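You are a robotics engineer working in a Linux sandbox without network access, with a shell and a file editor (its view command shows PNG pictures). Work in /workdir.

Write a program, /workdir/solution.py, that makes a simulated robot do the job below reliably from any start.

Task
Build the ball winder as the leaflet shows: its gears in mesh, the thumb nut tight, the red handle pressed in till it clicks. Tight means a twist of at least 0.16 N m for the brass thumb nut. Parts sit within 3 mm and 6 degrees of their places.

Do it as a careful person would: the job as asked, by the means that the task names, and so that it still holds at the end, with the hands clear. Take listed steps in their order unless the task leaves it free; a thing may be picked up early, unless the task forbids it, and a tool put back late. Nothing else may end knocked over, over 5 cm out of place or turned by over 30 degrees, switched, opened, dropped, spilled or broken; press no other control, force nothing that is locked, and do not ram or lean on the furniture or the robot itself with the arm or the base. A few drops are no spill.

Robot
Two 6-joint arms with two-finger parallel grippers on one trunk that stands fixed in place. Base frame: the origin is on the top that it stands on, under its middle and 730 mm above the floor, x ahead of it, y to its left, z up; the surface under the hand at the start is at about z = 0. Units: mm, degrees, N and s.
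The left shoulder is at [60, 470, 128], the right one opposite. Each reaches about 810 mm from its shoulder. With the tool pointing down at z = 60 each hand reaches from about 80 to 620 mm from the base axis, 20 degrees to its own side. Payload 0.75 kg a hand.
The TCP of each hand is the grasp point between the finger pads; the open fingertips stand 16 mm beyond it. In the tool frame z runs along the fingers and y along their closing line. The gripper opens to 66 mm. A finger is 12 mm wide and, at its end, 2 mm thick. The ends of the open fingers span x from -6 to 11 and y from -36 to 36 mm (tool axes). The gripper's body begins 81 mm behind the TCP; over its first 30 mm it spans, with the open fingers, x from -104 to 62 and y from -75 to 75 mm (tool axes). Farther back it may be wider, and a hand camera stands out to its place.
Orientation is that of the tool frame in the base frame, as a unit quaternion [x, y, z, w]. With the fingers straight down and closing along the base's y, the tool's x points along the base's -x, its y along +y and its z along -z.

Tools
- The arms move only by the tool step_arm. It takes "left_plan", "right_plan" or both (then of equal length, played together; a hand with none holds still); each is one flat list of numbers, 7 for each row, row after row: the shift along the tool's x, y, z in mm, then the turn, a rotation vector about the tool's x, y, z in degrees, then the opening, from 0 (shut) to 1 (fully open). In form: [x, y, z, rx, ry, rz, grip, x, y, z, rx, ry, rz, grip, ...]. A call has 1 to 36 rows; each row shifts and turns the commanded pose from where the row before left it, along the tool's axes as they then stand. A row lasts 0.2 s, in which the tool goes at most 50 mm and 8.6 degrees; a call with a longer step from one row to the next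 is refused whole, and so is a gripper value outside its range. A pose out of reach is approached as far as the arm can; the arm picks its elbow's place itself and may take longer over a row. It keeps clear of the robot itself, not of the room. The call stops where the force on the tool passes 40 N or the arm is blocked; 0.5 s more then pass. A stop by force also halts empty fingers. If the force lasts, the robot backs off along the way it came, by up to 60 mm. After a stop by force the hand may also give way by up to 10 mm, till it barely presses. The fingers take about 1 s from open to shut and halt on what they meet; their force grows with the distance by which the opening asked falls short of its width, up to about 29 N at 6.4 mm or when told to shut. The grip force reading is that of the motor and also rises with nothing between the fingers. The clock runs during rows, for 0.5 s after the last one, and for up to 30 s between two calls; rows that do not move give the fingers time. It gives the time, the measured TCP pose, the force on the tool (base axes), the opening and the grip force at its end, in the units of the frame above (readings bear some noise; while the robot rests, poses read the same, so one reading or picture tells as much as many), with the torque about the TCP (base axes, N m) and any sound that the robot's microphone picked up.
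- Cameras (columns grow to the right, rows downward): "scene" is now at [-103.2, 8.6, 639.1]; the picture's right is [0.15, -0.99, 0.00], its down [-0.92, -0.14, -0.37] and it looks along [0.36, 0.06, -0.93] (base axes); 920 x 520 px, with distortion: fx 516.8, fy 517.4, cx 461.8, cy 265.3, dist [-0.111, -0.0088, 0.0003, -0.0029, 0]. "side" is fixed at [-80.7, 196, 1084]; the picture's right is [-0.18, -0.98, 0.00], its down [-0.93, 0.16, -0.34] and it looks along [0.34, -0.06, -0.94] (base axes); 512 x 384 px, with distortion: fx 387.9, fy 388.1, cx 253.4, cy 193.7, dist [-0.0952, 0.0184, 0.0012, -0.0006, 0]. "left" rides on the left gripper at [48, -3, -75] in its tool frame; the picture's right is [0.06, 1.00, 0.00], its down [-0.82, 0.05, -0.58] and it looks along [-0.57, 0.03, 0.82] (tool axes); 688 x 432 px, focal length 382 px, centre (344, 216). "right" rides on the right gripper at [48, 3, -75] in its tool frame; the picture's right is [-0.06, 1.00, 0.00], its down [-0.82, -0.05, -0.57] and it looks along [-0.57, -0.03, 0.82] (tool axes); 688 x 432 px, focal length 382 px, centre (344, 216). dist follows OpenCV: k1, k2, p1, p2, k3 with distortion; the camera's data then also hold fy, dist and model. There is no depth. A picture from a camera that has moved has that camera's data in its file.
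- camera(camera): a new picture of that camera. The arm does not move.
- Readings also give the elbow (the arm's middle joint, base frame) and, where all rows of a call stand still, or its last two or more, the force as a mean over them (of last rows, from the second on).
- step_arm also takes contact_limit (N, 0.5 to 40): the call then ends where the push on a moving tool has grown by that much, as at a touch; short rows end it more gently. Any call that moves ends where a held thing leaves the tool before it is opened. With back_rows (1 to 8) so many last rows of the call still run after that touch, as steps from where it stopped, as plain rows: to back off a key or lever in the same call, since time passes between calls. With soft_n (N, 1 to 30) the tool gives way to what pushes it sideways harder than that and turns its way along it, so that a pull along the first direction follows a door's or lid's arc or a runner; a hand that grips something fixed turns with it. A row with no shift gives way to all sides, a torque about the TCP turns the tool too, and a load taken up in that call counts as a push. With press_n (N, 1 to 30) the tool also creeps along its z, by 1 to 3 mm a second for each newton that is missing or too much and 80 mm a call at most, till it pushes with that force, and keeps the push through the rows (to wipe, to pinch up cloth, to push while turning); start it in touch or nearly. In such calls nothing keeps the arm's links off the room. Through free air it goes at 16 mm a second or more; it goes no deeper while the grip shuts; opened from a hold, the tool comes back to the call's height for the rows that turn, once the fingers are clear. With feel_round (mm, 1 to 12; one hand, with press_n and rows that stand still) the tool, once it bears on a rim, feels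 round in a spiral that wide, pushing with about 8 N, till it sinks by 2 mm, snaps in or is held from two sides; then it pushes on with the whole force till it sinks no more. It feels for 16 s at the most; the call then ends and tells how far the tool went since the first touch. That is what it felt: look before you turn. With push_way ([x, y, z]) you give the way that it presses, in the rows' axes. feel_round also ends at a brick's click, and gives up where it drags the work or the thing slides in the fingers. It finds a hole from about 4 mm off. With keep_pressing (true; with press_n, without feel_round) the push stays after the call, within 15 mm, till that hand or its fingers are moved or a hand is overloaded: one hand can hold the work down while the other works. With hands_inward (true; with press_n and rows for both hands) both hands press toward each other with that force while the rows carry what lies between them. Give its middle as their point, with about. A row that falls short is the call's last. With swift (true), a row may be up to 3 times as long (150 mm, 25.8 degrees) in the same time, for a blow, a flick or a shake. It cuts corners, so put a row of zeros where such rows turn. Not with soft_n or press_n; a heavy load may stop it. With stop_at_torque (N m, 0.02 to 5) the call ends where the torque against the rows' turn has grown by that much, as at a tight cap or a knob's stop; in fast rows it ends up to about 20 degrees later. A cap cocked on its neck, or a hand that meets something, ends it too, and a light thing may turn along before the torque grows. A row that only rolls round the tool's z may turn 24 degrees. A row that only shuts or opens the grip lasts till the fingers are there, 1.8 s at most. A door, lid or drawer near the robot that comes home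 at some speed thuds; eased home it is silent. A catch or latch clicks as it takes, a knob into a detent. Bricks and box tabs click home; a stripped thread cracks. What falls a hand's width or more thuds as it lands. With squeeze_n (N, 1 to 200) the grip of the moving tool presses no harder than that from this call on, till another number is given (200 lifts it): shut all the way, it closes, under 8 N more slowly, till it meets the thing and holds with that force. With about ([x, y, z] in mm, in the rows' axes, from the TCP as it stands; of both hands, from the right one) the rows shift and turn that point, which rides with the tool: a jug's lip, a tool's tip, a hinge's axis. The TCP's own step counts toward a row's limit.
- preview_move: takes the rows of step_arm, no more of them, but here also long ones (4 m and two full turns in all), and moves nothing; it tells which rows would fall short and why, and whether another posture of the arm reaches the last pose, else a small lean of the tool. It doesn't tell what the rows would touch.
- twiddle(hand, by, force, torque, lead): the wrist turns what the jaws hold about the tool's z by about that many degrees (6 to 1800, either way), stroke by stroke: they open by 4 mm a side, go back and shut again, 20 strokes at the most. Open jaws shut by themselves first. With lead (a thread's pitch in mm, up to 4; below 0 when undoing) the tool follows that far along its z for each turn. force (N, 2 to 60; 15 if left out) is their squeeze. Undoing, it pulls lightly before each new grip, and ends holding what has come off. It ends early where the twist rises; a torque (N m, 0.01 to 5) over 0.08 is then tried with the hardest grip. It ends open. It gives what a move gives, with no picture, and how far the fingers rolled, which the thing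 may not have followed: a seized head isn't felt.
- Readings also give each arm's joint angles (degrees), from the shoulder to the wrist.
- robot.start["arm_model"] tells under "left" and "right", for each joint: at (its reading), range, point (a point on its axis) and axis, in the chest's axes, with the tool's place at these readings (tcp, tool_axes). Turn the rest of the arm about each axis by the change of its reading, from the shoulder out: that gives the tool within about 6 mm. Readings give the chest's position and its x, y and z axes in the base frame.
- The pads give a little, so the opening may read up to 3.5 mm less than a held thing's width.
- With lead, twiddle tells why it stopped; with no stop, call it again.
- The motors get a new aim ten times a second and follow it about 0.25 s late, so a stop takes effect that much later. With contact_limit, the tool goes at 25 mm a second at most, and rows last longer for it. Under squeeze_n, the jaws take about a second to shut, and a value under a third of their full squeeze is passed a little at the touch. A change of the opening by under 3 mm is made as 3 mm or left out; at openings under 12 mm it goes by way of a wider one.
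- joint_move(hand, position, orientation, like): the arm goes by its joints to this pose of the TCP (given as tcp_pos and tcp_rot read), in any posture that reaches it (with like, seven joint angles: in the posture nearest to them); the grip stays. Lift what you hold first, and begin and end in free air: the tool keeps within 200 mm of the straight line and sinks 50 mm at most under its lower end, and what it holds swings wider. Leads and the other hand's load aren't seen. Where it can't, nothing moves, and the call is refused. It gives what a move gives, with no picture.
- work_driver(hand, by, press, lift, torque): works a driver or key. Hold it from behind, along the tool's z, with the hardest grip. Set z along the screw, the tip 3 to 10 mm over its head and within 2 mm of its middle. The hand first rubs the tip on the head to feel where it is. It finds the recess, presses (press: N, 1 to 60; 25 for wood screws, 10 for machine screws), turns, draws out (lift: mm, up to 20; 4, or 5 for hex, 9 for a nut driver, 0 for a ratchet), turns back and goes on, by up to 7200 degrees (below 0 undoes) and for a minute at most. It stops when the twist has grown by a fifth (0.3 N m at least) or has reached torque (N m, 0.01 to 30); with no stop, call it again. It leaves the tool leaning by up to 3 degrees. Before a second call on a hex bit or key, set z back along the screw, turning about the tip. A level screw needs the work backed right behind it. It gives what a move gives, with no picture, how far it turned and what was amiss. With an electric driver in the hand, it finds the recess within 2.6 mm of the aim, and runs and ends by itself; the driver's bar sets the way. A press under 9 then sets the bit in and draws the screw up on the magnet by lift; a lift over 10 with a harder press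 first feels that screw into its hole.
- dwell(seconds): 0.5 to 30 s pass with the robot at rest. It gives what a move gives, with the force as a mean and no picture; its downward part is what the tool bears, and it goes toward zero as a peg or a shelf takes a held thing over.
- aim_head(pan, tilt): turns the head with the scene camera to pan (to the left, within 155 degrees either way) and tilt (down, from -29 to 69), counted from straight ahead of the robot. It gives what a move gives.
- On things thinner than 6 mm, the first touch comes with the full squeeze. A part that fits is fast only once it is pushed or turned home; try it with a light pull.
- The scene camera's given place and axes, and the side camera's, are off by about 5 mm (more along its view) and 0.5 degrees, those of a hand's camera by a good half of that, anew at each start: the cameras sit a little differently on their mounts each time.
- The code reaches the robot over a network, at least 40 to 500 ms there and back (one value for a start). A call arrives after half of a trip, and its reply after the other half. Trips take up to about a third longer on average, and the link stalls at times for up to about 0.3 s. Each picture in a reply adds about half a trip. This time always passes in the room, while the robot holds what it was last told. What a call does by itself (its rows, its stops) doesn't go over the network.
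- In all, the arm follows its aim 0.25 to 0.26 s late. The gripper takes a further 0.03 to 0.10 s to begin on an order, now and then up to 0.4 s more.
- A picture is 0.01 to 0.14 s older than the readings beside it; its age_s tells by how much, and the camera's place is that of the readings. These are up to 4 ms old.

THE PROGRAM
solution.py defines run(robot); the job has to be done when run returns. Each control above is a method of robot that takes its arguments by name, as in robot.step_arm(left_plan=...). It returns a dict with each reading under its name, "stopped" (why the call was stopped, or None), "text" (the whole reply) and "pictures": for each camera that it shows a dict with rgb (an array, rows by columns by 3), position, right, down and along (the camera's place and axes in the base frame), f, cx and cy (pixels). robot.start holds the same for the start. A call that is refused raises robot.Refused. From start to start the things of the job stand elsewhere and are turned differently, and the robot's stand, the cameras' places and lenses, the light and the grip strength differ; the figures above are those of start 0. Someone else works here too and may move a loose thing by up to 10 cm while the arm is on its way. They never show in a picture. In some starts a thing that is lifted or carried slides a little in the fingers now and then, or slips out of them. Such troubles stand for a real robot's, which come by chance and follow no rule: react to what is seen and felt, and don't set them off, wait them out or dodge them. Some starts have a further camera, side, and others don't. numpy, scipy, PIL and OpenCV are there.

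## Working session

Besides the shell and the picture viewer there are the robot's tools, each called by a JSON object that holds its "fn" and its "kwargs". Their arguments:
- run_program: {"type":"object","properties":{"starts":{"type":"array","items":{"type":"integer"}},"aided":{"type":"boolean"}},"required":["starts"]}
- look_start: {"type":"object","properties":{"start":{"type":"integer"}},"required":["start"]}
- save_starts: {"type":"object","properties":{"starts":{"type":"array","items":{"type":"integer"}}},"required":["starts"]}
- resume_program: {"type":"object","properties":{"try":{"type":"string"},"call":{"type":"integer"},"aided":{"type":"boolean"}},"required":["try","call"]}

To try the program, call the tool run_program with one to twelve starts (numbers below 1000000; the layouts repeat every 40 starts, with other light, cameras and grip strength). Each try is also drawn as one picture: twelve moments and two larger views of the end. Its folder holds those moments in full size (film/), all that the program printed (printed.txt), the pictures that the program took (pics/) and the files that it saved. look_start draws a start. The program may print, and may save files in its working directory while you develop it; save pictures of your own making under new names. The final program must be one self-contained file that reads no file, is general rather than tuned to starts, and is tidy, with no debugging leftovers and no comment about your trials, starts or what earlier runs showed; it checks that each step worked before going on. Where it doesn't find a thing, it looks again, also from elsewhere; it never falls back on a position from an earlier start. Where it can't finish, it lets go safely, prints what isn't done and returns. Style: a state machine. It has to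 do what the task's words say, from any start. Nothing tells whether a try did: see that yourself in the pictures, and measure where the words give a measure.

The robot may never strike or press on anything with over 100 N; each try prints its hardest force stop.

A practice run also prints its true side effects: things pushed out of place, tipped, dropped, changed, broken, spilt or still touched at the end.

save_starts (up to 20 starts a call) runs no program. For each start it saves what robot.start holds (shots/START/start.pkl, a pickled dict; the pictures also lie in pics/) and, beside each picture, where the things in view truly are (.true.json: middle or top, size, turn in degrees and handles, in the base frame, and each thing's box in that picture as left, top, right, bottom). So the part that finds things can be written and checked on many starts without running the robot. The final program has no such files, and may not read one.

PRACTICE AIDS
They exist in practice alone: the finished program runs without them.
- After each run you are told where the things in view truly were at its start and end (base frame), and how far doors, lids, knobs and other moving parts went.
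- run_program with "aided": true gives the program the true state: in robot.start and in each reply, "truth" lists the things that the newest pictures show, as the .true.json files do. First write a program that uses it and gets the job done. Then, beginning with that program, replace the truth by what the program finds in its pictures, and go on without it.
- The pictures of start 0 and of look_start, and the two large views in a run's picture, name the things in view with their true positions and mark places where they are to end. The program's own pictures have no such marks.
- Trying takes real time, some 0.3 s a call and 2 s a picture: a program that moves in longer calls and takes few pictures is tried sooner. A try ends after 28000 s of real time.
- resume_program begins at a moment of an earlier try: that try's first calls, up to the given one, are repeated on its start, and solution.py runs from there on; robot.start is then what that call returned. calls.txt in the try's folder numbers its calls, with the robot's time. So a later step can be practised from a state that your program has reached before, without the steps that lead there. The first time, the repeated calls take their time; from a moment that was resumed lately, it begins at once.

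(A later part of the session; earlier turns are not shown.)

```bash
cd /workdir; cat src/a_geometry.py src/c_things.py src/e_arm.py
```

```text
# ---------------------------------------------------------------- poses

def unit(v):
    v = np.asarray(v, float)
    return v / np.maximum(np.linalg.norm(v, axis=-1, keepdims=True), 1e-12)


def frame(shift=(0, 0, 0), turn=(0, 0, 0)):
    """A 4 x 4 pose from a shift in mm and a rotation vector in degrees."""
    pose = np.eye(4)
    pose[:3, :3] = cv2.Rodrigues(np.radians(np.asarray(turn, float)))[0]
    pose[:3, 3] = shift
    return pose


def inverse(pose):
    back = np.eye(4)
    back[:3, :3] = pose[:3, :3].T
    back[:3, 3] = -pose[:3, :3].T @ pose[:3, 3]
    return back


def carry(pose, points):
    return np.asarray(points, float) @ pose[:3, :3].T + pose[:3, 3]


def turn_of(pose):
    return Rotation.from_matrix(pose[:3, :3]).as_rotvec(degrees=True)


def twist_of(pose):
    return np.r_[pose[:3, 3], turn_of(pose)]


def nudged(pose, twist):
    """The pose shifted and turned along its own axes."""
    return pose @ frame(twist[:3], twist[3:])


def shifted(pose, shift):
    """The pose shifted along the outer axes."""
    return frame(shift) @ pose


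def raised(pose, level):
    """The pose lifted to a level, if it lies below that."""
    return shifted(pose, max(level - pose[2, 3], 0) * UP)


def backed(pose, distance):
    """The pose drawn back along its own z."""
    return pose @ frame(-distance * UP)


def wrap(angle, period=360.0):
    return (angle + period / 2) % period - period / 2


def bearing(v):
    return float(np.degrees(np.arctan2(v[1], v[0])))


def heading(angle):
    return np.array([np.cos(np.radians(angle)), np.sin(np.radians(angle)), 0.0])


def angle_between(a, b):
    return float(np.degrees(np.arccos(np.clip(unit(a) @ unit(b), -1, 1))))


def swing(a, b):
    """The shortest turn that takes direction a to direction b."""
    return frame(turn=unit(np.cross(a, b)) * angle_between(a, b))


def hand_pose(place, yaw, tilt=0.0, roll=0.0):
    """Fingers down, the hand camera looking towards yaw; tilt lifts its view."""
    return (frame(place, (0, 0, yaw)) @ frame(turn=(0, -tilt, 0))
            @ frame(turn=(roll, 0, 0)) @ np.diag([-1.0, 1, -1, 1]))
# ---------------------------------------------------------------- solids

Solid = namedtuple("Solid", "pose half round")


def drum(radius, low, high, x=0.0, y=0.0):
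    return Solid(frame((x, y, (low + high) / 2)), np.array([radius, radius, (high - low) / 2]), True)


def block(half_x, half_y, low, high, x=0.0, y=0.0):
    return drum(0, low, high, x, y)._replace(half=np.array([half_x, half_y, (high - low) / 2]), round=False)


def placed(pose, solids):
    return [solid._replace(pose=pose @ solid.pose) for solid in solids]


def hidden(solids, points, eye, grow):
    """Which points the solids, grown by so much, hide from the eye."""
    hit = np.zeros(len(points), bool)
    for solid in solids:
        back, half = inverse(solid.pose), np.maximum(solid.half + grow, 0.1)
        start = carry(back, points)
        way = carry(back, eye) - start + 1e-9
        ends = np.stack([(-half - start) / way, (half - start) / way])
        enter, leave = ends.min(0), ends.max(0)
        if solid.round:
            square = np.sum(way[:, :2] ** 2, 1)
            middle = -np.sum(start[:, :2] * way[:, :2], 1) / square
            rest = middle ** 2 - (np.sum(start[:, :2] ** 2, 1) - half[0] ** 2) / square
            chord = np.sign(rest) * np.sqrt(np.abs(rest))
            enter[:, 0], leave[:, 0] = middle - chord, middle + chord
        hit |= np.maximum(enter.max(1), 0) < np.minimum(leave.min(1), 1)
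    return hit


def gaps(solids, points):
    """Each point's distance from the nearest solid, below zero inside."""
    least = np.full(len(points), np.inf)
    for solid in solids:
        own = np.abs(carry(inverse(solid.pose), points))
        if solid.round:
            own[:, 0], own[:, 1] = np.hypot(own[:, 0], own[:, 1]), 0
        over = own - solid.half
        least = np.minimum(least, np.linalg.norm(np.maximum(over, 0), axis=1) + np.minimum(over.max(1), 0))
    return least


# ---------------------------------------------------------------- the kit

BOARD_TOP, BASE_TOP, WASHER_TOP = 9.0, 37.0, 38.5
SPINDLE_Y, GEAR_Y, WHEEL_Y, GUIDE_Y = 45.0, 2.7, -74.6, 120.0
POST_TOPS = {SPINDLE_Y: 89.5, GEAR_Y: 59.5, WHEEL_Y: 82.0}
BOARD = block(115, 300, 0, BOARD_TOP, 45, -5)
BASE = block(60, 140, BOARD_TOP, BASE_TOP)
HOLDER = block(16, 41, BOARD_TOP, 26.7, 105, 220)
POSTS = [drum(4, BASE_TOP, top, 0, y) for y, top in POST_TOPS.items()]
FIXTURES = [BOARD, BASE, HOLDER]
TABLE = block(2000, 2000, -50, 0)
# Behind the board stand the leaflet, leaning back, and other people's things.
BACKDROP = block(200, 900, -200, 600, 200, 0)._replace(pose=frame((190, 0, 0), (0, 25, 0)) @ frame((200, 0, 200)))
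BASE_OUTLINE = np.vstack([rectangle(60, 140, BASE_TOP, (0.8, 0.55, -0.2)), ring((0, GUIDE_Y, BASE_TOP), 4.2, DARK, 16)]
                         + [ring((0, y, WASHER_TOP), 9.1, ANY, 20) for y in POST_TOPS])
BOARD_OUTLINE = np.vstack([moved(frame((45, -5, 0)), rectangle(111, 295.8, BOARD_TOP, DARK, 6.0)),
                           moved(frame((105, 220, 0)), rectangle(16.1, 41.1, 26.6, ANY)),
                           ring((105, 195, 26.6), 4.5, DARK, 12)])


def ground(points, solids=(), brink=0.0):
    """The height under each point of the table, board, holder or base, or of the wheel if it is among the solids."""
    height = np.zeros(len(points))
    for solid in FIXTURES + [solid for solid in solids if solid.round and solid.half[0] > 50 and solid.pose[2, 2] > 0.99]:
        spans = np.abs(points[:, :2] - solid.pose[:2, 3]) / (solid.half[:2] - brink)
        over = (np.hypot(*spans.T) if solid.round else spans.max(1)) < 1
        height = np.maximum(height, over * (solid.pose[2, 3] + solid.half[2]))
    return height


# ---------------------------------------------------------------- the parts

def tooth_outline(count, shape, tone):
    """The edge of a gear's face at z = 0; shape lists (radius, half width) from root to tip."""
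    edges = [samples([[shape[-1][0], 0, 0]], (0, 1, 0), (1, 0, 0), tone)]
    gap = heading(180 / count)
    edges.append(samples([shape[0][0] * gap], np.cross(UP, gap), gap, tone))
    for side in (1, -1):
        for (r0, w0), (r1, w1) in zip(shape, shape[1:]):
            out = unit([w0 - w1, side * (r1 - r0), 0])
            edges.append(line((r0, side * w0, 0), (r1, side * w1, 0), out, tone, 1.5))
    return np.vstack([moved(frame(turn=(0, 0, 360 * k / count)), np.vstack(edges)) for k in range(count)])


class Part:
    """A turned part: its profile lists (radius, z) from the middle of its foot to its top."""

    def __init__(self, name, tone, profile, holes=(), teeth=0, shape=None):
        self.name, self.tone, self.teeth = name, tone, teeth
        self.body, self.spins = self, (0, 120 / teeth, -120 / teeth) if teeth else (0,)
        self.profile = np.array(profile, float)
        self.height = self.profile[-1, 1]
        self.middle = self.height / 2 * UP
        self.radius = shape[-1][0] if teeth else self.profile[:, 0].max()
        self.walls = [(a, b) for a, b in zip(self.profile, self.profile[1:]) if b[1] > a[1]]
        self.core = [drum(min(a[0], b[0]), a[1], b[1]) for a, b in self.walls]
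        self.solids = [drum(max(a[0], b[0]), a[1], b[1]) for a, b in self.walls]
        steps = unit(np.diff(self.profile, axis=0))
        faces = np.c_[steps[:, 1], -steps[:, 0]]
        rims, self.faces, self.corner = [], [], []
        for k, (radius, z) in enumerate(self.profile[1:-1]):
            if teeth and k < 2:
                rim = moved(frame(z * UP), tooth_outline(teeth, shape, tone))
            else:
                rim = ring(z * UP, radius, tone, int(np.clip(2 * radius, 16, 64)))
            rims.append(rim)
            self.faces.append(np.stack([out * rim[:, 6:9] + up * UP for out, up in faces[k:k + 2]], 1))
            self.corner.append(np.full(len(rim), wrap(bearing(steps[k + 1]) - bearing(steps[k]))))
        self.rims, self.faces, self.corner = np.vstack(rims), np.vstack(self.faces), np.concatenate(self.corner)
        waists = [ring(z * UP, radius, tone, 10) for a, b in zip(self.profile, self.profile[1:])
                  for radius, z in np.linspace(a, b, 2 + int(np.linalg.norm(b - a) / 12))[1:-1]]
        self.hull = np.vstack([self.rims[::1 + len(self.rims) // 250]] + waists)[:, :3]
        self.holes = [(ring((x, 0, z), radius, DARK, 16), 1 if z else -1) for x, z, radius in holes]
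        if teeth:
            self.solids[0] = drum(self.radius, 0, self.profile[2, 1])
            self.walls = self.walls[1:]

    def outline(self, eye):
        """The edges that show from this eye, in the part's own frame."""
        facing = np.einsum("nki,ni->nk", self.faces, eye - self.rims[:, :3]) > 0
        crease = facing.all(1) & (np.abs(self.corner) > 30)
        rims = self.rims.copy()
        rims[crease, 9:] = ANY
        edges = [rims[crease | ((facing[:, 0] != facing[:, 1]) & (self.corner > 0))]]
        edges += [flanks(eye, low, high, self.tone, 2.5) for low, high in self.walls if high[1] - low[1] > 3]
        edges += [hole for hole, side in self.holes if side * (eye[2] - hole[0, 2]) > 20]
        edges = np.vstack(edges)
        return edges[~hidden(self.core, edges[:, :3], eye, -0.3)]

    def resting(self, pose, solids=()):
        """The pose let down, or raised, until the part touches the ground; the brink of a step does not bear it."""
        hull = carry(pose, self.hull)
        return shifted(pose, np.max(ground(hull, solids, 5) - hull[:, 2]) * UP)


class LoopedPart(Part):
    """A turned part on a pin, with a wire loop on top in the plane of its x axis."""

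    def __init__(self, name, tone, profile, pin, centre, radius, wire):
        super().__init__(name, tone, profile)
        self.body = Part(name, tone, [(0, pin)] + [point for point in profile if point[1] >= pin][1:])
        along, across = np.radians(np.mgrid[-60:241:8, -90:270:15]).reshape(2, -1, 1)
        out = np.cos(along) * (1, 0, 0) + np.sin(along) * UP
        self.outer, self.normals = across[:, 0] < 1.6, np.cos(across) * out + np.sin(across) * (0, 1, 0)
        self.loop, self.stem = centre * UP + radius * out + wire * self.normals, ((wire, self.height), (wire, centre - radius))
        self.solids.append(block(radius + wire, wire, self.height, centre + radius + wire))
        self.hull = np.vstack([self.hull, self.loop[::31]])

    def outline(self, eye):
        views = unit(eye - self.loop)
        faced = abs(views[0, 1]) > 0.6
        loop = samples(self.loop, unit(np.cross(self.normals, views)), self.normals, ANY)
        shows = (np.abs(np.sum(self.normals * views, 1)) < 0.12) & (self.outer | faced)
        return np.vstack([super().outline(eye), loop[shows], flanks(eye, *self.stem, ANY, 1.5)])


GEAR = Part("small gear", ORANGE, [(0, 0), (20.2, 0), (20.2, 12), (11, 12), (11, 22), (0, 22)],
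            [(0, 22, 4.15), (0, 0, 4.15)], 14, [(20.2, 2.83), (24, 2.69), (27.5, 1.0)])
WHEEL = Part("crank wheel", TEAL, [(0, 0), (48.1, 0), (48.1, 12), (14, 12), (14, 30), (0, 30)],
             [(0, 30, 4.15), (0, 0, 4.15)], 30, [(48.1, 2.96), (52, 2.42), (55.1, 0.83)])
NUT = Part("thumb nut", WARM, [(0, 0), (7.6, 0), (7.6, 3.8), (13.3, 3.8), (13.3, 13.8), (0, 13.8)],
           [(0, 13.8, 3.3), (0, 0, 3.3)])
SPINDLE = Part("spindle", WHITE, [(0, 0), (19, 0), (19, 12), (11, 12), (11, 28), (44.2, 28), (44.2, 32), (18.4, 32),
                                  (17.6, 101.8), (20, 104.3), (20, 111.6), (17, 115), (0, 115)])
HANDLE = Part("handle", RED, [(0, 0), (2.85, 0), (3.75, 0.9), (3.75, 11), (6.35, 11), (5.8, 39.3), (9.35, 52.8),
                              (9.4, 67), (5.95, 71), (0, 71)])
GUIDE = LoopedPart("yarn guide", DARK, [(0, 0), (2.9, 0), (4, 1.2), (4, 16), (6.5, 16), (6.5, 66), (3, 70), (0, 70)],
                   16, 92.9, 9.6, 1.55)
PARTS = [GEAR, SPINDLE, WHEEL, NUT, HANDLE, GUIDE]
PEGS = [HANDLE, GUIDE]
CRANK_RADIUS, WHEEL_FACE, NUT_PITCH = 37.0, 12.0, 1.0
# ---------------------------------------------------------------- the arm's build

def finger_outline(width):
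    """The edges of the fingers that a hand camera sees, in the tool's frame."""
    edges = []
    for side in (1, -1):
        near, far, root, outer, back = (np.array([x, side * (y + width / 2), z]) for x, y, z in (
            (7.0, 0, 16.6), (-1.8, 0, 16.5), (-22.06, 5.65, -39.1), (8.2, 2.6, 15.4), (16.2, 19.5, -24.0)))
        edges += [line(near, far + (1, 0, 0), (0, -side, 0), DARK, 1.0),
                  line(0.97 * far + 0.03 * root, root, (0, -side, 0), DARK, 2.4),
                  line(outer, back, (1, 0, 0.5), DARK, 2.2)]
    return np.vstack(edges)


def finger_cover(shot, mount, width):
    """The pixels that the fingers cover, with a margin."""
    cover = np.zeros((shot.height, shot.width), np.uint8)
    blade = [(8.2, 0, 16.6), (-1.8, 0, 16.5), (-26, 6.7, -50), (-26, 25, -50), (18.5, 25, -35), (8.2, 2.2, 16.6)]
    knuckle = [(x, y, z) for x, z in ((28, -42), (30, -55), (10, -62), (20, -35)) for y in (5, 28)]
    for side in (1, -1):
        for piece in (blade, knuckle):
            corners = (np.array(piece) + (0, width / 2, 0)) * (1, side, 1)
            pixels = np.round(shot.project(carry(inverse(mount), corners))).astype(np.int32)
            cv2.fillConvexPoly(cover, cv2.convexHull(pixels), 1)
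    return cv2.dilate(cover, np.ones((11, 11), np.uint8))


def hand_points(width):
    """Points on the fingers, then on the gripper's body and cameras, in the tool's frame."""
    fingers = [(x, side * (width / 2 + y), z)
               for z in (16, 10, 3, -5, -14, -24, -38, -52, -66)
               for x in np.linspace(max(-2 - 0.37 * (16 - z), -26), min(8 + 0.25 * (16 - z), 30), 4)
               for y in (0.1 * (16 - z), min(2 + 0.44 * (16 - z), 28)) for side in (1, -1)]
    rail = [(x, y, z) for x in (-24, 0, 24) for y in np.linspace(-76, 76, 9) for z in (-80, -100, -125)]
    cameras = [(x, y, z) for y in (-26, 0, 26)
               for x, z in ((44, -70), (63, -70), (63, -95), (-45, -90), (-65, -90), (-85, -90),
                            (-105, -90), (-105, -115), (-105, -140))]
    wrist = [(*(48 * heading(angle))[:2], z) for angle in range(0, 360, 45) for z in (-150, -190, -230)]
    return np.array(fingers), np.array(rail + cameras + wrist)


def hand_solids(width):
    """Rough solids of the fingers, then of the gripper's body, cameras and wrist, in the tool's frame."""
    fingers = [block(half, thick, low, high, 2, side * (width / 2 + thick))
               for side in (1, -1) for half, thick, low, high in ((8, 4, -4, 16), (16, 9, -35, -4), (27, 14, -80, -35))]
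    return fingers + [block(26, 77, -130, -79), block(11, 27, -97, -68, 53), block(42, 27, -145, -86, -64),
                      drum(50, -240, -125)]


def hand_gap(link, width):
    """The least gap between two hands, fingers against fingers aside; link is one's pose in the other's frame."""
    points, body = np.vstack(hand_points(width)), hand_solids(width)[6:]
    return min(gaps(body, carry(pose, points)).min() for pose in (link, inverse(link)))


class Chain:
    """An arm's six moving joints, in the robot's frame."""

    def __init__(self, model, reading):
        self.used = [k for k, axis in enumerate(model["axis"]) if np.any(axis)]
        chest = frame(reading["chest position"])
        self.points = carry(chest, model["point"])[self.used]
        self.axes = unit(np.array(model["axis"])[self.used])
        self.at = np.array(model["at"])[self.used]
        self.range = np.array(model["range"])[self.used]
        self.tool = chest @ frame(model["tcp"])
        self.tool[:3, :3] = Rotation.from_matrix(np.transpose(model["tool_axes"])).as_matrix()

    def forward(self, joints):
        """The tool's pose, and its twist for a degree of each joint."""
        pose, points, axes = np.eye(4), [], []
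        for point, axis, angle in zip(self.points, self.axes, joints - self.at):
            points.append(carry(pose, point))
            axes.append(pose[:3, :3] @ axis)
            turn = frame(turn=axis * angle)
            turn[:3, 3] = point - turn[:3, :3] @ point
            pose = pose @ turn
        pose = pose @ self.tool
        points, axes = carry(inverse(pose), points), np.array(axes) @ pose[:3, :3]
        return pose, np.hstack([np.radians(np.cross(points, axes)), axes]).T

    def solve(self, target, joints):
        """The joint angles near the given ones that reach a pose, or None."""
        weights = np.array([1, 1, 1, 4, 4, 4.0])
        for _ in range(30):
            pose, jacobian = self.forward(joints)
            miss = twist_of(inverse(pose) @ target) * weights
            if np.linalg.norm(miss) < 0.02:
                return joints
            jacobian = jacobian * weights[:, None]
            step = np.linalg.solve(jacobian.T @ jacobian + 0.01 * np.eye(6), jacobian.T @ miss)
            joints = joints + step / max(1, np.abs(step).max() / 25)
        return None

    def posture(self, target):
        """Joint angles with the elbow up that reach a pose well inside their ranges, or None."""
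        swivel, sense = bearing(carry(target, (0, 0, -200)) - self.points[0]), self.axes[0, 2]
        roll = wrap(swivel - bearing(target[:3, 2] - target[:3, 0]))
        joints = self.solve(target, np.array([sense * swivel, 10, 85, 0, 85, sense * roll]))
        if joints is None:
            return None
        joints[5] = wrap(joints[5])
        inside = np.all((joints > self.range[:, 0] + 6) & (joints < self.range[:, 1] - 6))
        return joints if inside and 22 < joints[2] < 149 and joints[4] > 8 and abs(joints[3]) < 100 else None
```

```bash
cd /workdir; cat src/d_sight.py src/h_plans.py
```

```text
# ---------------------------------------------------------------- finding things

MAT_SPOTS = np.array([[x, y, BOARD_TOP] for x in range(-60, 151, 10) for y in range(-290, 281, 10)], float)
MAT_SPOTS = MAT_SPOTS[ground(MAT_SPOTS) == BOARD_TOP]
WORK_AREA = block(200, 420, -50, 50, 50, 0)
WORK_GRID = np.array([[x, y, 20] for x in range(-120, 231, 70) for y in range(-385, 386, 70)], float)

# Tests on the log ratios red/green and green/blue and the log brightness, against the mat's.
COLOURS = {
    GEAR: lambda a, b, light: (b > 0.55) & (a > 0.52 * b) & (a < 1.2 * b) & (a + b > 1.1),
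    SPINDLE: lambda a, b, light: (light > 0.3) & (np.abs(a) < 0.25) & (b < 0.25),
    WHEEL: lambda a, b, light: a < -0.3,
    NUT: lambda a, b, light: (b > 0.6) & (a < 0.5 * b),
    HANDLE: lambda a, b, light: (a > 0.45) & (b < 0.45 * a),
    GUIDE: lambda a, b, light: (light < -0.5) & (np.abs(a) < 0.25) & (np.abs(b) < 0.3),
}

# Tilts in which a part comes to rest: as it is laid out, leaning on an edge, and after a tumble.
STANCES = {
    GEAR: ((0,), (16, 30), (90, 155, 180)),
    SPINDLE: ((0,), (10,), (47, 106, 124, 180)),
    WHEEL: ((0,), (8, 18, 30), (156, 180)),
    NUT: ((0,), (18, 45), (90, 180)),
    HANDLE: ((85,), (73, 98), (0, 180)),
    GUIDE: ((90,), (68, 110), ()),
}

# The quality is the share of a thing's edges that show where they should; the count is their number.
Sighting = namedtuple("Sighting", "pose quality count", defaults=[0])

# Shifts, turns and spins from which a fit is begun again.
SHAKES = np.random.default_rng(0).normal(size=(30, 7)) * (3, 3, 0, 5, 5, 6, 25)


def merit(sighting):
    return sighting.quality * sighting.count


def clearer(first, second):
    """The first sighting, unless the second is clearly better."""
    return second if merit(second) > 1.3 * merit(first) else first


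def tints(shot, grey):
    level = np.log(shot.rgb + 10) - grey
    return level[..., 0] - level[..., 1], level[..., 1] - level[..., 2], level[..., 1]


def mat_grey(shot, solids):
    """The mat's colour in this picture, or None if too little of it shows."""
    spots = MAT_SPOTS[shot.sees(carry(inverse(shot.pose), MAT_SPOTS))]
    spots = spots[~hidden(solids, spots + UP, shot.pose[:3, 3], 0)]
    if len(spots) < 25:
        return None
    level = np.log(shot.colours(shot.pixels(spots)) + 10)
    return np.median(level[level[:, 1] >= np.percentile(level[:, 1], 40)], 0)


def patches(shot, mask, z):
    """The outlines of a mask's patches, laid on the level z."""
    mask = cv2.morphologyEx((mask & (shot.blocked == 0)).astype(np.uint8), cv2.MORPH_OPEN, np.ones((3, 3)))
    contours = cv2.findContours(mask, cv2.RETR_EXTERNAL, cv2.CHAIN_APPROX_NONE)[0]
    return [shot.on_level(c, z)[:, :2].astype(np.float32) for c in contours if len(c) > 12]


def kit_edges(outline, eye, solids):
    points = outline[:, :3]
    return outline[~(hidden([BASE, HOLDER], points, eye, -0.5) | hidden(POSTS + solids, points, eye, 1.0))]


def fit_kit(shot, place, covariance, board, solids, reaches=(8, 5, 3, 2), search=0):
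    """Fits the edges of the base and of the board, which has the given pose; place(x) is the camera's pose."""
    outline = np.vstack([BASE_OUTLINE, moved(board, BOARD_OUTLINE)])
    view = (shot, lambda x: inverse(place(x)), lambda pose: kit_edges(outline, inverse(pose)[:3, 3], solids))
    return fit_outlines([view], covariance, reaches, search)


def fit_slide(shot, board, solids):
    """How the base has slid on the board, the camera's pose that goes with it, and the share of edges that fit."""
    on_base, on_board = (kit_edges(outline, shot.pose[:3, 3], solids)
                         for outline in (BASE_OUTLINE, moved(board, BOARD_OUTLINE)))

    def back(x):
        return inverse(nudged(shot.pose, x[:6]))

    def attempt(turn, search):
        def slid(x):
            return frame((x[6], x[7], 0), (x[8] + turn) * UP)

        views = [(shot, lambda x: back(x) @ slid(x), lambda pose: on_base), (shot, back, lambda pose: on_board)]
        fit = fit_outlines(views, np.diag([5, 5, 8, 1, 1, 1, 12, 12, 3]) ** 2, search=search)
        return slid(fit.x), inverse(back(fit.x)), fit.support

    return max((attempt(0, 11), attempt(0, 35), attempt(7, 35), attempt(-7, 35)), key=lambda found: found[2])


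def find_kit(shot):
    """The kit's pose in the robot's frame from a picture of the head, or None."""
    level = np.log(shot.rgb + 10).reshape(-1, 3)
    a, b, light = tints(shot, np.median(level[level[:, 1] > np.median(level[:, 1])], 0))
    wood = cv2.morphologyEx(((b > 0.17) & (b < 0.6) & (a > 0.05)).astype(np.uint8), cv2.MORPH_OPEN, np.ones((7, 7)))
    found = []
    for patch in patches(shot, wood > 0, BASE_TOP):
        centre, (across, along), yaw = cv2.minAreaRect(patch)
        if across > along:
            across, along, yaw = along, across, yaw + 90
        if not (90 < across < 190 and 220 < along < 360):
            continue
        for turn in (0, 180):
            guess = frame((*centre, 0), (0, 0, yaw + turn))
            fit = fit_kit(shot, lambda x: inverse(nudged(guess, x)) @ shot.pose,
                          np.diag([15, 15, 5, 0.6, 0.6, 4]) ** 2, np.eye(4), [], (12, 8, 5, 3, 2), 20)
            kit = nudged(guess, fit.x)
            found.append(Sighting(frame((*kit[:2, 3], 0), (0, 0, bearing(kit[:, 0]))), fit.support))
    best = max(found, key=lambda sighting: sighting.quality, default=None)
    return best.pose if best and best.quality > 0.55 else None


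def part_edges(part, eye, pose, solids):
    """The part's edges, in its own frame, that an eye sees past the other solids."""
    edges = part.outline(carry(inverse(pose), eye))
    return edges[~hidden(solids, carry(pose, edges[:, :3]), eye, -0.8)]


def refine(part, pose, shot, solids, spread, axes=np.eye(3), reaches=(8, 5, 3, 2)):
    """Fits a part's pose to a picture; spread is the doubt of its middle, then of its turn, along the axes."""
    middle, back = carry(pose, part.middle), inverse(shot.pose)

    def at(x):
        return frame(middle + axes @ x[:3], axes @ x[3:]) @ shifted(pose, -middle)

    view = (shot, lambda x: back @ at(x), lambda seen: part_edges(part, shot.pose[:3, 3], shot.pose @ seen, solids))
    fit = fit_outlines([view], np.diag(spread) ** 2.0, reaches)
    return Sighting(at(fit.x), fit.support * min(fit.count / 20, 1), fit.count)


def stances(part, tilts):
    for tilt in tilts:
        count = 1 if tilt % 180 == 0 else 24 if part.height > 50 and 30 < tilt < 150 else 8
        for way in np.arange(count) * 360 / count:
            for spin in part.spins:
                yield frame(turn=way * UP) @ frame(turn=(tilt, 0, 0)) @ frame(turn=spin * UP)


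def doubt_at_rest(pose):
    """How far a resting part may be off: hardly at all in height and tilt if it stands flat."""
    if abs(pose[2, 2]) > 0.999:
        return 4, 4, 1, 0.5, 0.5, 8
    return 4, 4, 4, 8, 8, 8


def rest_on_ray(part, pose, shot, pixel, solids):
    """The part at rest where its middle shows at this pixel."""
    for _ in range(3):
        middle = carry(pose, part.middle)
        pose = shifted(pose, shot.on_level(pixel, middle[2])[0] - middle)
        rested = part.resting(pose, solids)
        pose = shifted(pose, 0.7 * (rested[:3, 3] - pose[:3, 3]))
    return rested


def slide(part, pose, shot, solids, reach):
    """The pixel, within reach mm, at which the part's middle fits best, and the score there."""
    eye, middle = shot.pose[:3, 3], carry(pose, part.middle)
    edges = moved(inverse(shot.pose) @ pose, part_edges(part, eye, pose, solids))
    edges = edges[edges[:, 9:].any(1) & shot.sees(edges[:, :3])]
    if len(edges) < 12:
        return shot.pixels(middle), 0.0
    shift, score = shot.best_shift(edges, int(reach * shot.focal[0] / np.linalg.norm(middle - eye)) + 1)
    return shot.pixels(middle) + shift, score


def slides(part, guesses, shot, solids, reach):
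    """The best pixel, its score and the pose for each guess; the best first."""
    return sorted(((*slide(part, pose, shot, solids, reach), pose) for pose in guesses), key=lambda entry: -entry[1])


def match_near(part, guesses, shot, solids, reach, spread, axes=np.eye(3)):
    """The best fit near some guessed poses of a part that need not rest on the ground."""
    found = []
    for pixel, _, pose in slides(part, guesses, shot, solids, reach)[:3]:
        middle = carry(pose, part.middle)
        way = unit(shot.rays(pixel)[0]) * np.linalg.norm(middle - shot.pose[:3, 3])
        found.append(refine(part, shifted(pose, shot.pose[:3, 3] + way - middle), shot, solids, spread, axes))
    return max(found, key=merit)


def match_again(part, pose, others, shot, solids, reach, spread, axes=np.eye(3)):
    """Confirms a known pose, unless a fit farther off or near one of the other guesses is clearly better."""
    kept = refine(part, pose, shot, solids, np.divide(spread, 2), axes, (4, 3, 2))
    found = match_near(part, [pose] + others, shot, solids, reach, spread, axes)
    better = 1 - found.quality < (0.55 if part.tone in (DARK, WARM) else 0.85) * (1 - kept.quality)
    return found if better and found.count > kept.count else kept


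def match_loop(pose, shot, solids, span=90):
    """The guide's pose, turned about its axis, within so many degrees, to where its loop shows."""
    return max((refine(GUIDE, pose @ frame(turn=angle * UP), shot, solids, (0.7,) * 5 + (3,), reaches=(6, 4, 3, 2))
                for angle in range(-span, span + 1, 5)), key=merit)


def match_fallen(pose, shot, solids):
    """The guide's fit near a pose if it lies flat on the ground."""
    middle = carry(pose, GUIDE.middle)
    place = shot.on_level(shot.pixels(middle), ground(middle[None])[0] + GUIDE.radius)[0]
    flat = frame(place, (bearing(pose[:3, 2]) + 90) * UP) @ frame(turn=(90, 0, 0)) @ frame(-GUIDE.middle)
    return match_loop(match_again(GUIDE, flat, [], shot, solids, 4, (3, 3, 0.5, 0.5, 0.5, 4)).pose, shot, solids, 35)


def match_lying(part, pose, shot, solids):
    """Confirms a resting part's pose; a flat part looks much alike from below, so it is also tried upside down."""
    doubt, upright = doubt_at_rest(pose), pose[2, 2] > 0.7
    seen = match_again(part.body if upright else part, pose, [], shot, solids, 6, doubt)
    if part is GUIDE and not upright:
        return clearer(match_fallen(seen.pose, shot, solids), seen)
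    if part.height > 50 or pose[2, 3] > BASE_TOP + part.height:
        return seen
    flips = [pose @ frame(2 * part.middle, (180, 0, 0)) @ frame(turn=spin * UP) for spin in part.spins]
    return clearer(seen, match_near(part, flips, shot, solids, 6, doubt))


def fit_resting(part, pose, pixel, shot, solids):
    """Fits a part at rest with its middle near a pixel. It counts less if much is hidden, or nothing bears it."""
    pose = rest_on_ray(part, pose, shot, pixel, solids)
    pose, quality, count = refine(part, pose, shot, solids, doubt_at_rest(pose))
    hull = carry(pose, part.hull)
    gap = gaps(solids + POSTS + [TABLE], hull)
    feet = hull[gap < max(gap.min(), 0) + 3] - carry(pose, part.middle)
    steady = min(np.max(feet @ heading(way)) for way in range(0, 360, 20)) > -5
    whole = len(part.outline(carry(inverse(pose), shot.pose[:3, 3])))
    return Sighting(pose, np.sqrt(quality * count / whole) * (1 if steady else 0.75), count)


def polish(part, seen, shot, solids):
    """Improves the fit of a tilted part at rest by fitting again from poses round it."""
    for shake in SHAKES if abs(seen.pose[2, 2]) < 0.999 else ():
        if seen.quality > 0.8:
            break
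        middle = carry(seen.pose, part.middle)
        pose = frame(middle, shake[3:6]) @ shifted(seen.pose, -middle) @ frame(turn=shake[6] * UP)
        seen = max(seen, fit_resting(part, pose, shot.pixels(middle + shake[:3]), shot, solids), key=merit)
    return seen


def match_resting(part, tilts, places, shot, solids, reach):
    """Fits of a part that rests with one of these tilts near one of these places."""
    guesses = [part.resting(shifted(stance, place - carry(stance, part.middle)), solids)
               for stance in stances(part, tilts) for place in places]
    fits = [fit_resting(part, pose, pixel, shot, solids)
            for pixel, score, pose in slides(part, guesses, shot, solids, reach)[:3 + int(len(guesses) ** 0.4)] if score > 0.1]
    return [polish(part, seen, shot, solids) for seen in sorted(fits, key=merit)[-3:]]


def coloured(part, pose, shot, mask, solids):
    """The share of the part's unhidden body that has its colour in the picture."""
    body = carry(pose, part.body.hull * (0.7, 0.7, 0.9) + 0.1 * part.middle)
    body = body[shot.sees(carry(inverse(shot.pose), body)) & ~hidden(solids, body, shot.pose[:3, 3], -0.8)]
    u, v = np.round(shot.pixels(body)).astype(int).T
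    return float(np.mean(mask[v, u])) if len(body) else 0.0


def places_of(part, shot, mask):
    """Where patches of the part's colour lie in the work area, the likeliest first."""
    area = max(np.pi * part.radius ** 2, 1.4 * part.radius * part.height)
    found = []
    for patch in patches(shot, mask, BOARD_TOP + min(part.height / 2, part.radius)):
        centre = np.array([*cv2.minAreaRect(patch)[0], 0.0])
        share = cv2.contourArea(patch) / area
        if gaps([WORK_AREA], centre[None])[0] < 0 and 0.08 < share < 4:
            found.append((abs(np.log(share)), centre))
    return [place for _, place in sorted(found, key=lambda entry: entry[0])][:4]


def find_part(part, shot, grey, solids, last=None, mounts=()):
    """Looks for a part in these upright poses, in its last known pose and near that, then wherever else it may show."""
    mask = COLOURS[part](*tints(shot, grey))
    found, groups = [Sighting(None, 0.0)], []

    def weigh(seen, likelihood, least=0.5):
        colour = min(least + coloured(part, seen.pose, shot, mask, solids), 1)
        found.append(Sighting(seen.pose, seen.quality * colour * likelihood))

    if mounts:
        weigh(match_near(part, mounts, shot, solids, 2, (0.7, 0.7, 3, 1, 1, 5)), 1.2, 0.3)
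    if last is not None:
        pixel, _ = slide(part, last, shot, solids, 6)
        weigh(polish(part, fit_resting(part, last, pixel, shot, solids), shot, solids), 1.1)
        groups.append(([carry(last, part.middle)], 12 + part.height / 5))
    if part is SPINDLE:
        groups.append((WORK_GRID[shot.sees(carry(inverse(shot.pose), WORK_GRID))], 40))
    else:
        groups += [([place], 8 + part.height / 5) for place in places_of(part, shot, mask)]
    for (tilts, likelihood), (places, reach) in product(zip(STANCES[part], (1.0, 0.93, 0.86)), groups):
        if max(seen.quality for seen in found) < 0.8 * likelihood:
            for seen in match_resting(part, tilts, places, shot, solids, reach):
                weigh(seen, likelihood)
    return max(found, key=lambda seen: seen.quality)


def find_crank_hole(wheel, shot, solids):
    """The wheel's pose turned by whole teeth so that its x axis points at the handle's hole, if that shows."""
    found, eye = [Sighting(wheel, 0.0)], shot.pose[:3, 3]
    for tooth in range(WHEEL.teeth):
        pose = wheel @ frame(turn=(0, 0, tooth * 360 / WHEEL.teeth))
        inner, outer = (carry(pose, ring((CRANK_RADIUS, 0, WHEEL_FACE), radius, ANY, 12)[:, :3]) for radius in (2.2, 7))
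        if np.all(shot.sees(carry(inverse(shot.pose), outer)) & ~hidden(solids + placed(pose, WHEEL.core[1:]), inner, eye, 1)):
            inside, around = (np.log(shot.colours(shot.pixels(points)) + 10) @ (1, -0.5, -0.5) for points in (inner, outer))
            redder = np.median(inside) - np.percentile(around, 75)
            found.append(Sighting(pose, redder * (redder > 0.25)))
    return max(found, key=lambda sighting: sighting.quality)
# ---------------------------------------------------------------- planning grasps and seats

# The fingers close on a part at height z of its axis, which then lies at (x, 0, depth) in the tool's frame.
# The hand leans on a peg so that its camera sees the peg's foot.
Hold = namedtuple("Hold", "z x depth width lean", defaults=[0])
TOP_HOLDS = {GEAR: Hold(19, 2, 11, 22), SPINDLE: Hold(108, 2, 0, 40), WHEEL: Hold(23, 2, 8, 28),
             NUT: Hold(9, 0, 11, 26.6), HANDLE: Hold(60, 2, 5, 18.3, -12), GUIDE: Hold(56, 2, 6, 13, -12)}
SIDE_HOLDS = {GEAR: [Hold(6, 3, 12.5, 54)], NUT: [Hold(8, 3, 13, 26.6)], WHEEL: [],
              SPINDLE: [Hold(62, 2, 3, 36), Hold(6, 3, 11.5, 37)],
              HANDLE: [Hold(25, 3, 11.5, 12), Hold(18, 3, 11.5, 12.4), Hold(33, 3, 11.5, 11.7), Hold(59, 3, 9, 18.3)],
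              GUIDE: [Hold(30, 3, 11.5, 13), Hold(50, 3, 11.5, 13)]}
CLEAR_OPENING, NARROW_OPENING = 20.0, 11.0
# How much wider than a part the fingers come down, how far off its middle, and the cost of that.
STRADDLES = ((CLEAR_OPENING, 0, 0), (NARROW_OPENING, 0, 4.5), (NARROW_OPENING, 3, 10), (NARROW_OPENING, -3, 10))
# The cost of setting a part down on the way, to take it anew.
RELAY = 40.0

# Where a part's foot ends, and how far above that it first meets its post or hole.
Seat = namedtuple("Seat", "place rise")
SEATS = {GEAR: Seat((0, GEAR_Y, WASHER_TOP), 21.3), SPINDLE: Seat((0, SPINDLE_Y, WASHER_TOP), 51.3),
         WHEEL: Seat((0, WHEEL_Y, WASHER_TOP), 43.8), NUT: Seat((0, WHEEL_Y, 70.2), 11.8),
         HANDLE: Seat((-CRANK_RADIUS, WHEEL_Y, WASHER_TOP + 1.6), 10.5), GUIDE: Seat((0, GUIDE_Y, 21.0), 16.0)}
GUIDE_STAND = frame((105, 245, 11))

Grasp = namedtuple("Grasp", "hand pose hold opening")


def grasp_pose(pose, hold, spin, lean):
    """The tool on a part: lean turns it about its closing line, from along the part's axis."""
    return (pose @ frame(hold.z * UP, (0, 0, spin)) @ frame(turn=(0, hold.lean + lean, 0))
            @ np.diag([-1.0, 1, -1, 1]) @ frame((-hold.x, 0, -hold.depth)))


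def tilt_of(tool):
    return angle_between(tool[:3, 2], -UP)


def crowding(poses, width, solids):
    """A cost for each pose of the tool that grows as it comes near the solids, the ground or the backdrop."""
    fingers, body = hand_points(width)

    def least(points, things):
        return gaps(things, np.vstack([carry(pose, points) for pose in poses])).reshape(len(poses), -1).min(1)

    def short(gap, wanted):
        return np.maximum(wanted - gap, 0)

    nearest = least(fingers, solids)
    return (short(nearest, 6) ** 2 + 20 * short(nearest, 1.5) ** 2 + 8 * short(least(fingers, [BOARD, TABLE]), 1.5) ** 2
            + short(least(body, solids + [BOARD, TABLE]), 20) ** 2 / 8
            + short(least(np.vstack([fingers, body]), [BACKDROP]), 10) / 2)


def strain(hand, poses):
    """A cost for reaching all these poses; infinite if one is out of reach."""
    cost = 0.0
    for pose in poses:
        joints = hand.chain.posture(hand.bench.kit @ pose)
        if joints is None:
            return np.inf
        stretch = max(70 - joints[2], 0) / 4 + max(50 - joints[2], 0) ** 2 / 8
        cost = max(cost, stretch + max(abs(joints[5]) - 120, 0) / 8 + (joints[5] / 90) ** 2)
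    return cost


def cheapest(options, extra):
    """The option of least cost and that cost, of (cost, option) pairs; extra(option) adds to each."""
    best, least = None, np.inf
    for cost, option in sorted(options, key=lambda pair: pair[0]):
        if cost >= least:
            break
        cost += extra(option)
        if cost < least:
            best, least = option, cost
    return best, least


def seat_of(bench, part):
    """The place of a part's foot in the finished winder."""
    if part is HANDLE:
        return carry(bench.poses[WHEEL], (CRANK_RADIUS, 0, 0)) * (1, 1, 0) + SEATS[part].place[2] * UP
    return np.array(SEATS[part].place, float)


def mounts_of(bench, part):
    """The upright poses in which a part may stand on its post or in its hole."""
    if part is HANDLE and WHEEL not in bench.poses:
        return []
    return [shifted(stance, seat_of(bench, part) + height * UP)
            for height in np.arange(0, SEATS[part].rise - 2, 6) for stance in stances(part, [0])]


def is_mounted(bench, part, pose):
    """Whether the part has entered its post or hole."""
    x, y, z = pose[:3, 3] - seat_of(bench, part)
    return np.hypot(x, y) < 4 and -6 < z < SEATS[part].rise - 1 and pose[2, 2] > 0.97


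def plan_seat(bench, hand, part, held, step=20):
    """The pose in which a part held like this is best seated, and its cost."""
    seats = [frame(seat_of(bench, part), (0, 0, spin)) for spin in range(0, 360, 180 if part is GUIDE else step)]
    tools = [seat @ inverse(held) for seat in seats]
    solids = [solid for solid in bench.obstacles(but=part) if gaps([solid], seats[0][None, :3, 3] + UP)[0] > 0]
    costs = crowding(tools, TOP_HOLDS[part].width + CLEAR_OPENING, solids) + tilt_of(tools[0]) ** 2 / 40
    # The camera finds more of the kit's edges when it looks away from the robot.
    costs += [1 + tool[0, 0] for tool in tools]
    if part is GUIDE:
        costs[1] += 15

    def reaching(seat):
        tool = seat @ inverse(held)
        upright = [grasp_pose(seat, TOP_HOLDS[part], bearing(-tool[:3, 0]) - bearing(seat[:3, 0]), 0)] * (part is NUT)
        return strain(hand, [tool, shifted(tool, (SEATS[part].rise + 25) * UP)] + upright)

    return cheapest(zip(costs, seats), reaching)


def seat_costs(bench, part):
    """For each hand, the cost of seating a part that it holds from the top."""
    held = inverse(grasp_pose(np.eye(4), TOP_HOLDS[part], 0, 0))
    return {hand: plan_seat(bench, hand, part, held, 45)[1] for hand in bench.hands}


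def grasp_options(part, pose):
    """Tool poses that close across the part's axis and point about down, each with its hold and lean."""
    up = pose[2, :3]
    level = bearing(up) if up[2] < 0.9995 else 0.0
    for spin in (0, 180) if part is GUIDE and up[2] > 0.9 else level + np.arange(0, 360, 15):
        plumb = bearing((up[2], up @ heading(spin)))
        leans = [(TOP_HOLDS[part], 0.0)]
        leans += [(hold, wrap(plumb + more)) for hold in SIDE_HOLDS[part] for more in (0, 12, -12, 25, -25, 36, -36, 44, -44)
                  if 50 < abs(wrap(plumb + more)) < (180 if hold.z < 10 else 125)]
        if 10 < abs(plumb) < 60:
            leans += [(TOP_HOLDS[part], share * plumb) for share in (0.35, 0.7, 1)]
        for hold, lean in leans:
            tool = grasp_pose(pose, hold, spin, lean)
            if tilt_of(tool) < 45:
                yield tool, hold, lean


def apart(a, b):
    """How unlike two poses are, a degree counting as a millimetre."""
    return np.linalg.norm(twist_of(inverse(a) @ b))


def plan_grasp(bench, part, failed=(), before=None):
    """The best way to take a part with its seat in mind, unlike the failed grasps and like the one before."""
    pose, solids, seating = bench.poses[part], bench.obstacles(but=part), seat_costs(bench, part)
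    options = []
    for middle, hold, lean in grasp_options(part, pose):
        for room, side, cost in STRADDLES:
            tool, opening = middle @ frame((0, side, 0)), min(hold.width + room, FULL_OPENING)
            cost += crowding([tool, backed(tool, 25)], opening, solids).max() + tilt_of(tool) ** 2 / 60
            cost += abs(lean) / 4 if hold is TOP_HOLDS[part] else SIDE_HOLDS[part].index(hold) + 2 * max(abs(lean) - 125, 0)
            cost += sum(max(16 - apart(grasp.pose, tool), 0) for grasp in failed)
            for hand in bench.hands:
                change = 0 if before is None else apart(before.pose, tool) / 4 + 20 * (hand is not before.hand)
                options.append((cost + change, Grasp(hand, tool, hold, opening)))

    def onward(grasp):
        cost, held = strain(grasp.hand, [grasp.pose, backed(grasp.pose, 50)]), inverse(grasp.pose) @ pose
        if cost == np.inf:
            return cost
        if grasp.hold is not TOP_HOLDS[part]:
            return cost + min(seating[bench.other(grasp.hand)] + takeovers(part, held)[0][0], RELAY)
        plain = part is not GUIDE and held[2, 2] < -0.999
        return cost + min(seating[grasp.hand] if plain else plan_seat(bench, grasp.hand, part, held, 45)[1], RELAY)

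    grasp, cost = cheapest(options, onward)
    if cost > 200:
        raise Setback(f"there is no way to grasp the {part.name}")
    return grasp


def takeovers(part, held):
    """The other hand's grasps from the top on a part held like this, in the part's frame; the cheapest first."""
    hold = TOP_HOLDS[part]
    spins = (0, 180) if part is GUIDE else bearing(held[1, :2]) + np.arange(0, 360, 45)
    tools = [grasp_pose(np.eye(4), hold, spin, 0) for spin in spins]
    between = hold.z - carry(inverse(held), (3, 0, 11))[2] if part.height > 50 else -np.inf
    gap = [min(between + 2, *(hand_gap(held @ backed(tool, distance), 40) for distance in (0, 25, 50))) for tool in tools]
    return sorted(((max(26 - least, 0) ** 2 / 4, tool) for least, tool in zip(gap, tools)), key=lambda pair: pair[0])


def plan_meeting(bench, giver):
    """Where in the air the giver should hold its part, and the other hand's grasp on it from the top; or None."""
    part, taker = giver.load, bench.other(giver)
    hold, solids, options = TOP_HOLDS[part], bench.obstacles(), []
    place = carry(inverse(bench.kit), (215, 0, 0)) + (0, -15, 165 + part.radius)
    grasps = [(cost, tool) for cost, tool in takeovers(part, giver.held) if cost < 30]
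    for way in np.sign(taker.chain.points[0, 1]) * 90 + np.array([0, 25, -25, 50, -50]):
        for tilt in (45, 30, 60):
            for spin in range(0, 360, 20):
                pose = frame(place, way * UP) @ frame(turn=(0, tilt, 0)) @ frame(-hold.z / 2 * UP, spin * UP)
                offer = pose @ inverse(giver.held)
                if tilt_of(offer) < 70:
                    options += [(cost + (tilt_of(offer) ** 2 + tilt ** 2) / 200, (offer, pose @ tool)) for cost, tool in grasps]
    meeting, _ = cheapest(options, lambda pair: crowding(pair, 40, solids).sum() + strain(giver, [pair[0], backed(pair[0], 60)])
                          + strain(taker, [pair[1], backed(pair[1], 70)]))
    return meeting and (meeting[0], Grasp(taker, meeting[1], hold, hold.width + CLEAR_OPENING + 6))


def plan_rest(bench, hand):
    """The tool's pose that sets its load down on a free place of the mat, turned towards standing or lying."""
    part, solids, options = hand.load, bench.obstacles(), []
    plumb = hand_pose((0, 0, 0), 0)
    axis = (plumb @ hand.held)[:3, 2]
    needed = turn_of(swing(axis, UP if axis[2] > 0.5 or part.height < 50 else axis * (1, 1, 0)))
    middle = carry(inverse(bench.kit), (0, 0, 0))[1]
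    for tilt in np.unique(np.minimum((20, 30, 37, 45), np.linalg.norm(needed))):
        tool = frame(turn=tilt * unit(needed)) @ plumb
        for x, y, yaw in product((95, 110, 125), range(-200, 201, 25), range(0, 360, 45)):
            pose = frame(turn=yaw * UP) @ tool @ hand.held
            pose = part.resting(shifted(pose, (x, middle + y, 0) - carry(pose, part.middle)))
            hull = carry(pose, part.hull)
            room = min(gaps(solids, hull).min(), gaps([TABLE], hull).min() + 200 * (np.ptp(ground(hull)) == 0))
            options.append((max(30 - room, 0) ** 2 / 8 + abs(y) / 5 - 2 * tilt, pose @ inverse(hand.held)))
    width = hand.width + CLEAR_OPENING
    tool, _ = cheapest(options, lambda pose: crowding([pose], width, solids)[0] + strain(hand, [pose, backed(pose, 50)]))
    if tool is None:
        raise Setback(f"there is no place to set the {part.name} down")
    return tool


def views_of(bench, place):
    """Hands and poses from which their cameras see a place from near by; the nearer hand first."""
    points, solids = np.vstack(hand_points(FULL_OPENING)), bench.obstacles()
    for hand in sorted(bench.hands, key=lambda hand: np.linalg.norm(hand.shoulder - place)):
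        for turn in (0, 70, -70):
            yaw = bearing(place - hand.shoulder) + turn
            views = [hand_pose(place * (1, 1, 0) + level * UP - 0.45 * (level - place[2] - 32) * heading(yaw), yaw)
                     for level in (130, 165, 200)]
            clear = [view for view in views if gaps(solids + [BACKDROP], carry(view, points)).min() > 22]
            yield from [(hand, view) for view in clear if hand.joints_for(view) is not None][:1]


def roll_range(bench, hand):
    """The least and the most that the tool can be rolled, within the wrist's range and clear of things."""
    solids = [solid for solid in bench.obstacles() if gaps([solid], carry(hand.pose, [20 * UP]))[0] > 15]
    ends = []
    for sense in (-1, 1):
        angles = sense * np.arange(0, 330, 10)
        costs = crowding([hand.pose @ frame(turn=angle * UP) for angle in angles], hand.width + 12, solids)
        free = ((np.abs(hand.rolled + angles) < 160) & (costs < max(6, costs[0] + 3)))[1:]
        ends.append(hand.rolled + angles[np.argmin(np.r_[free, False])])
    return ends
```

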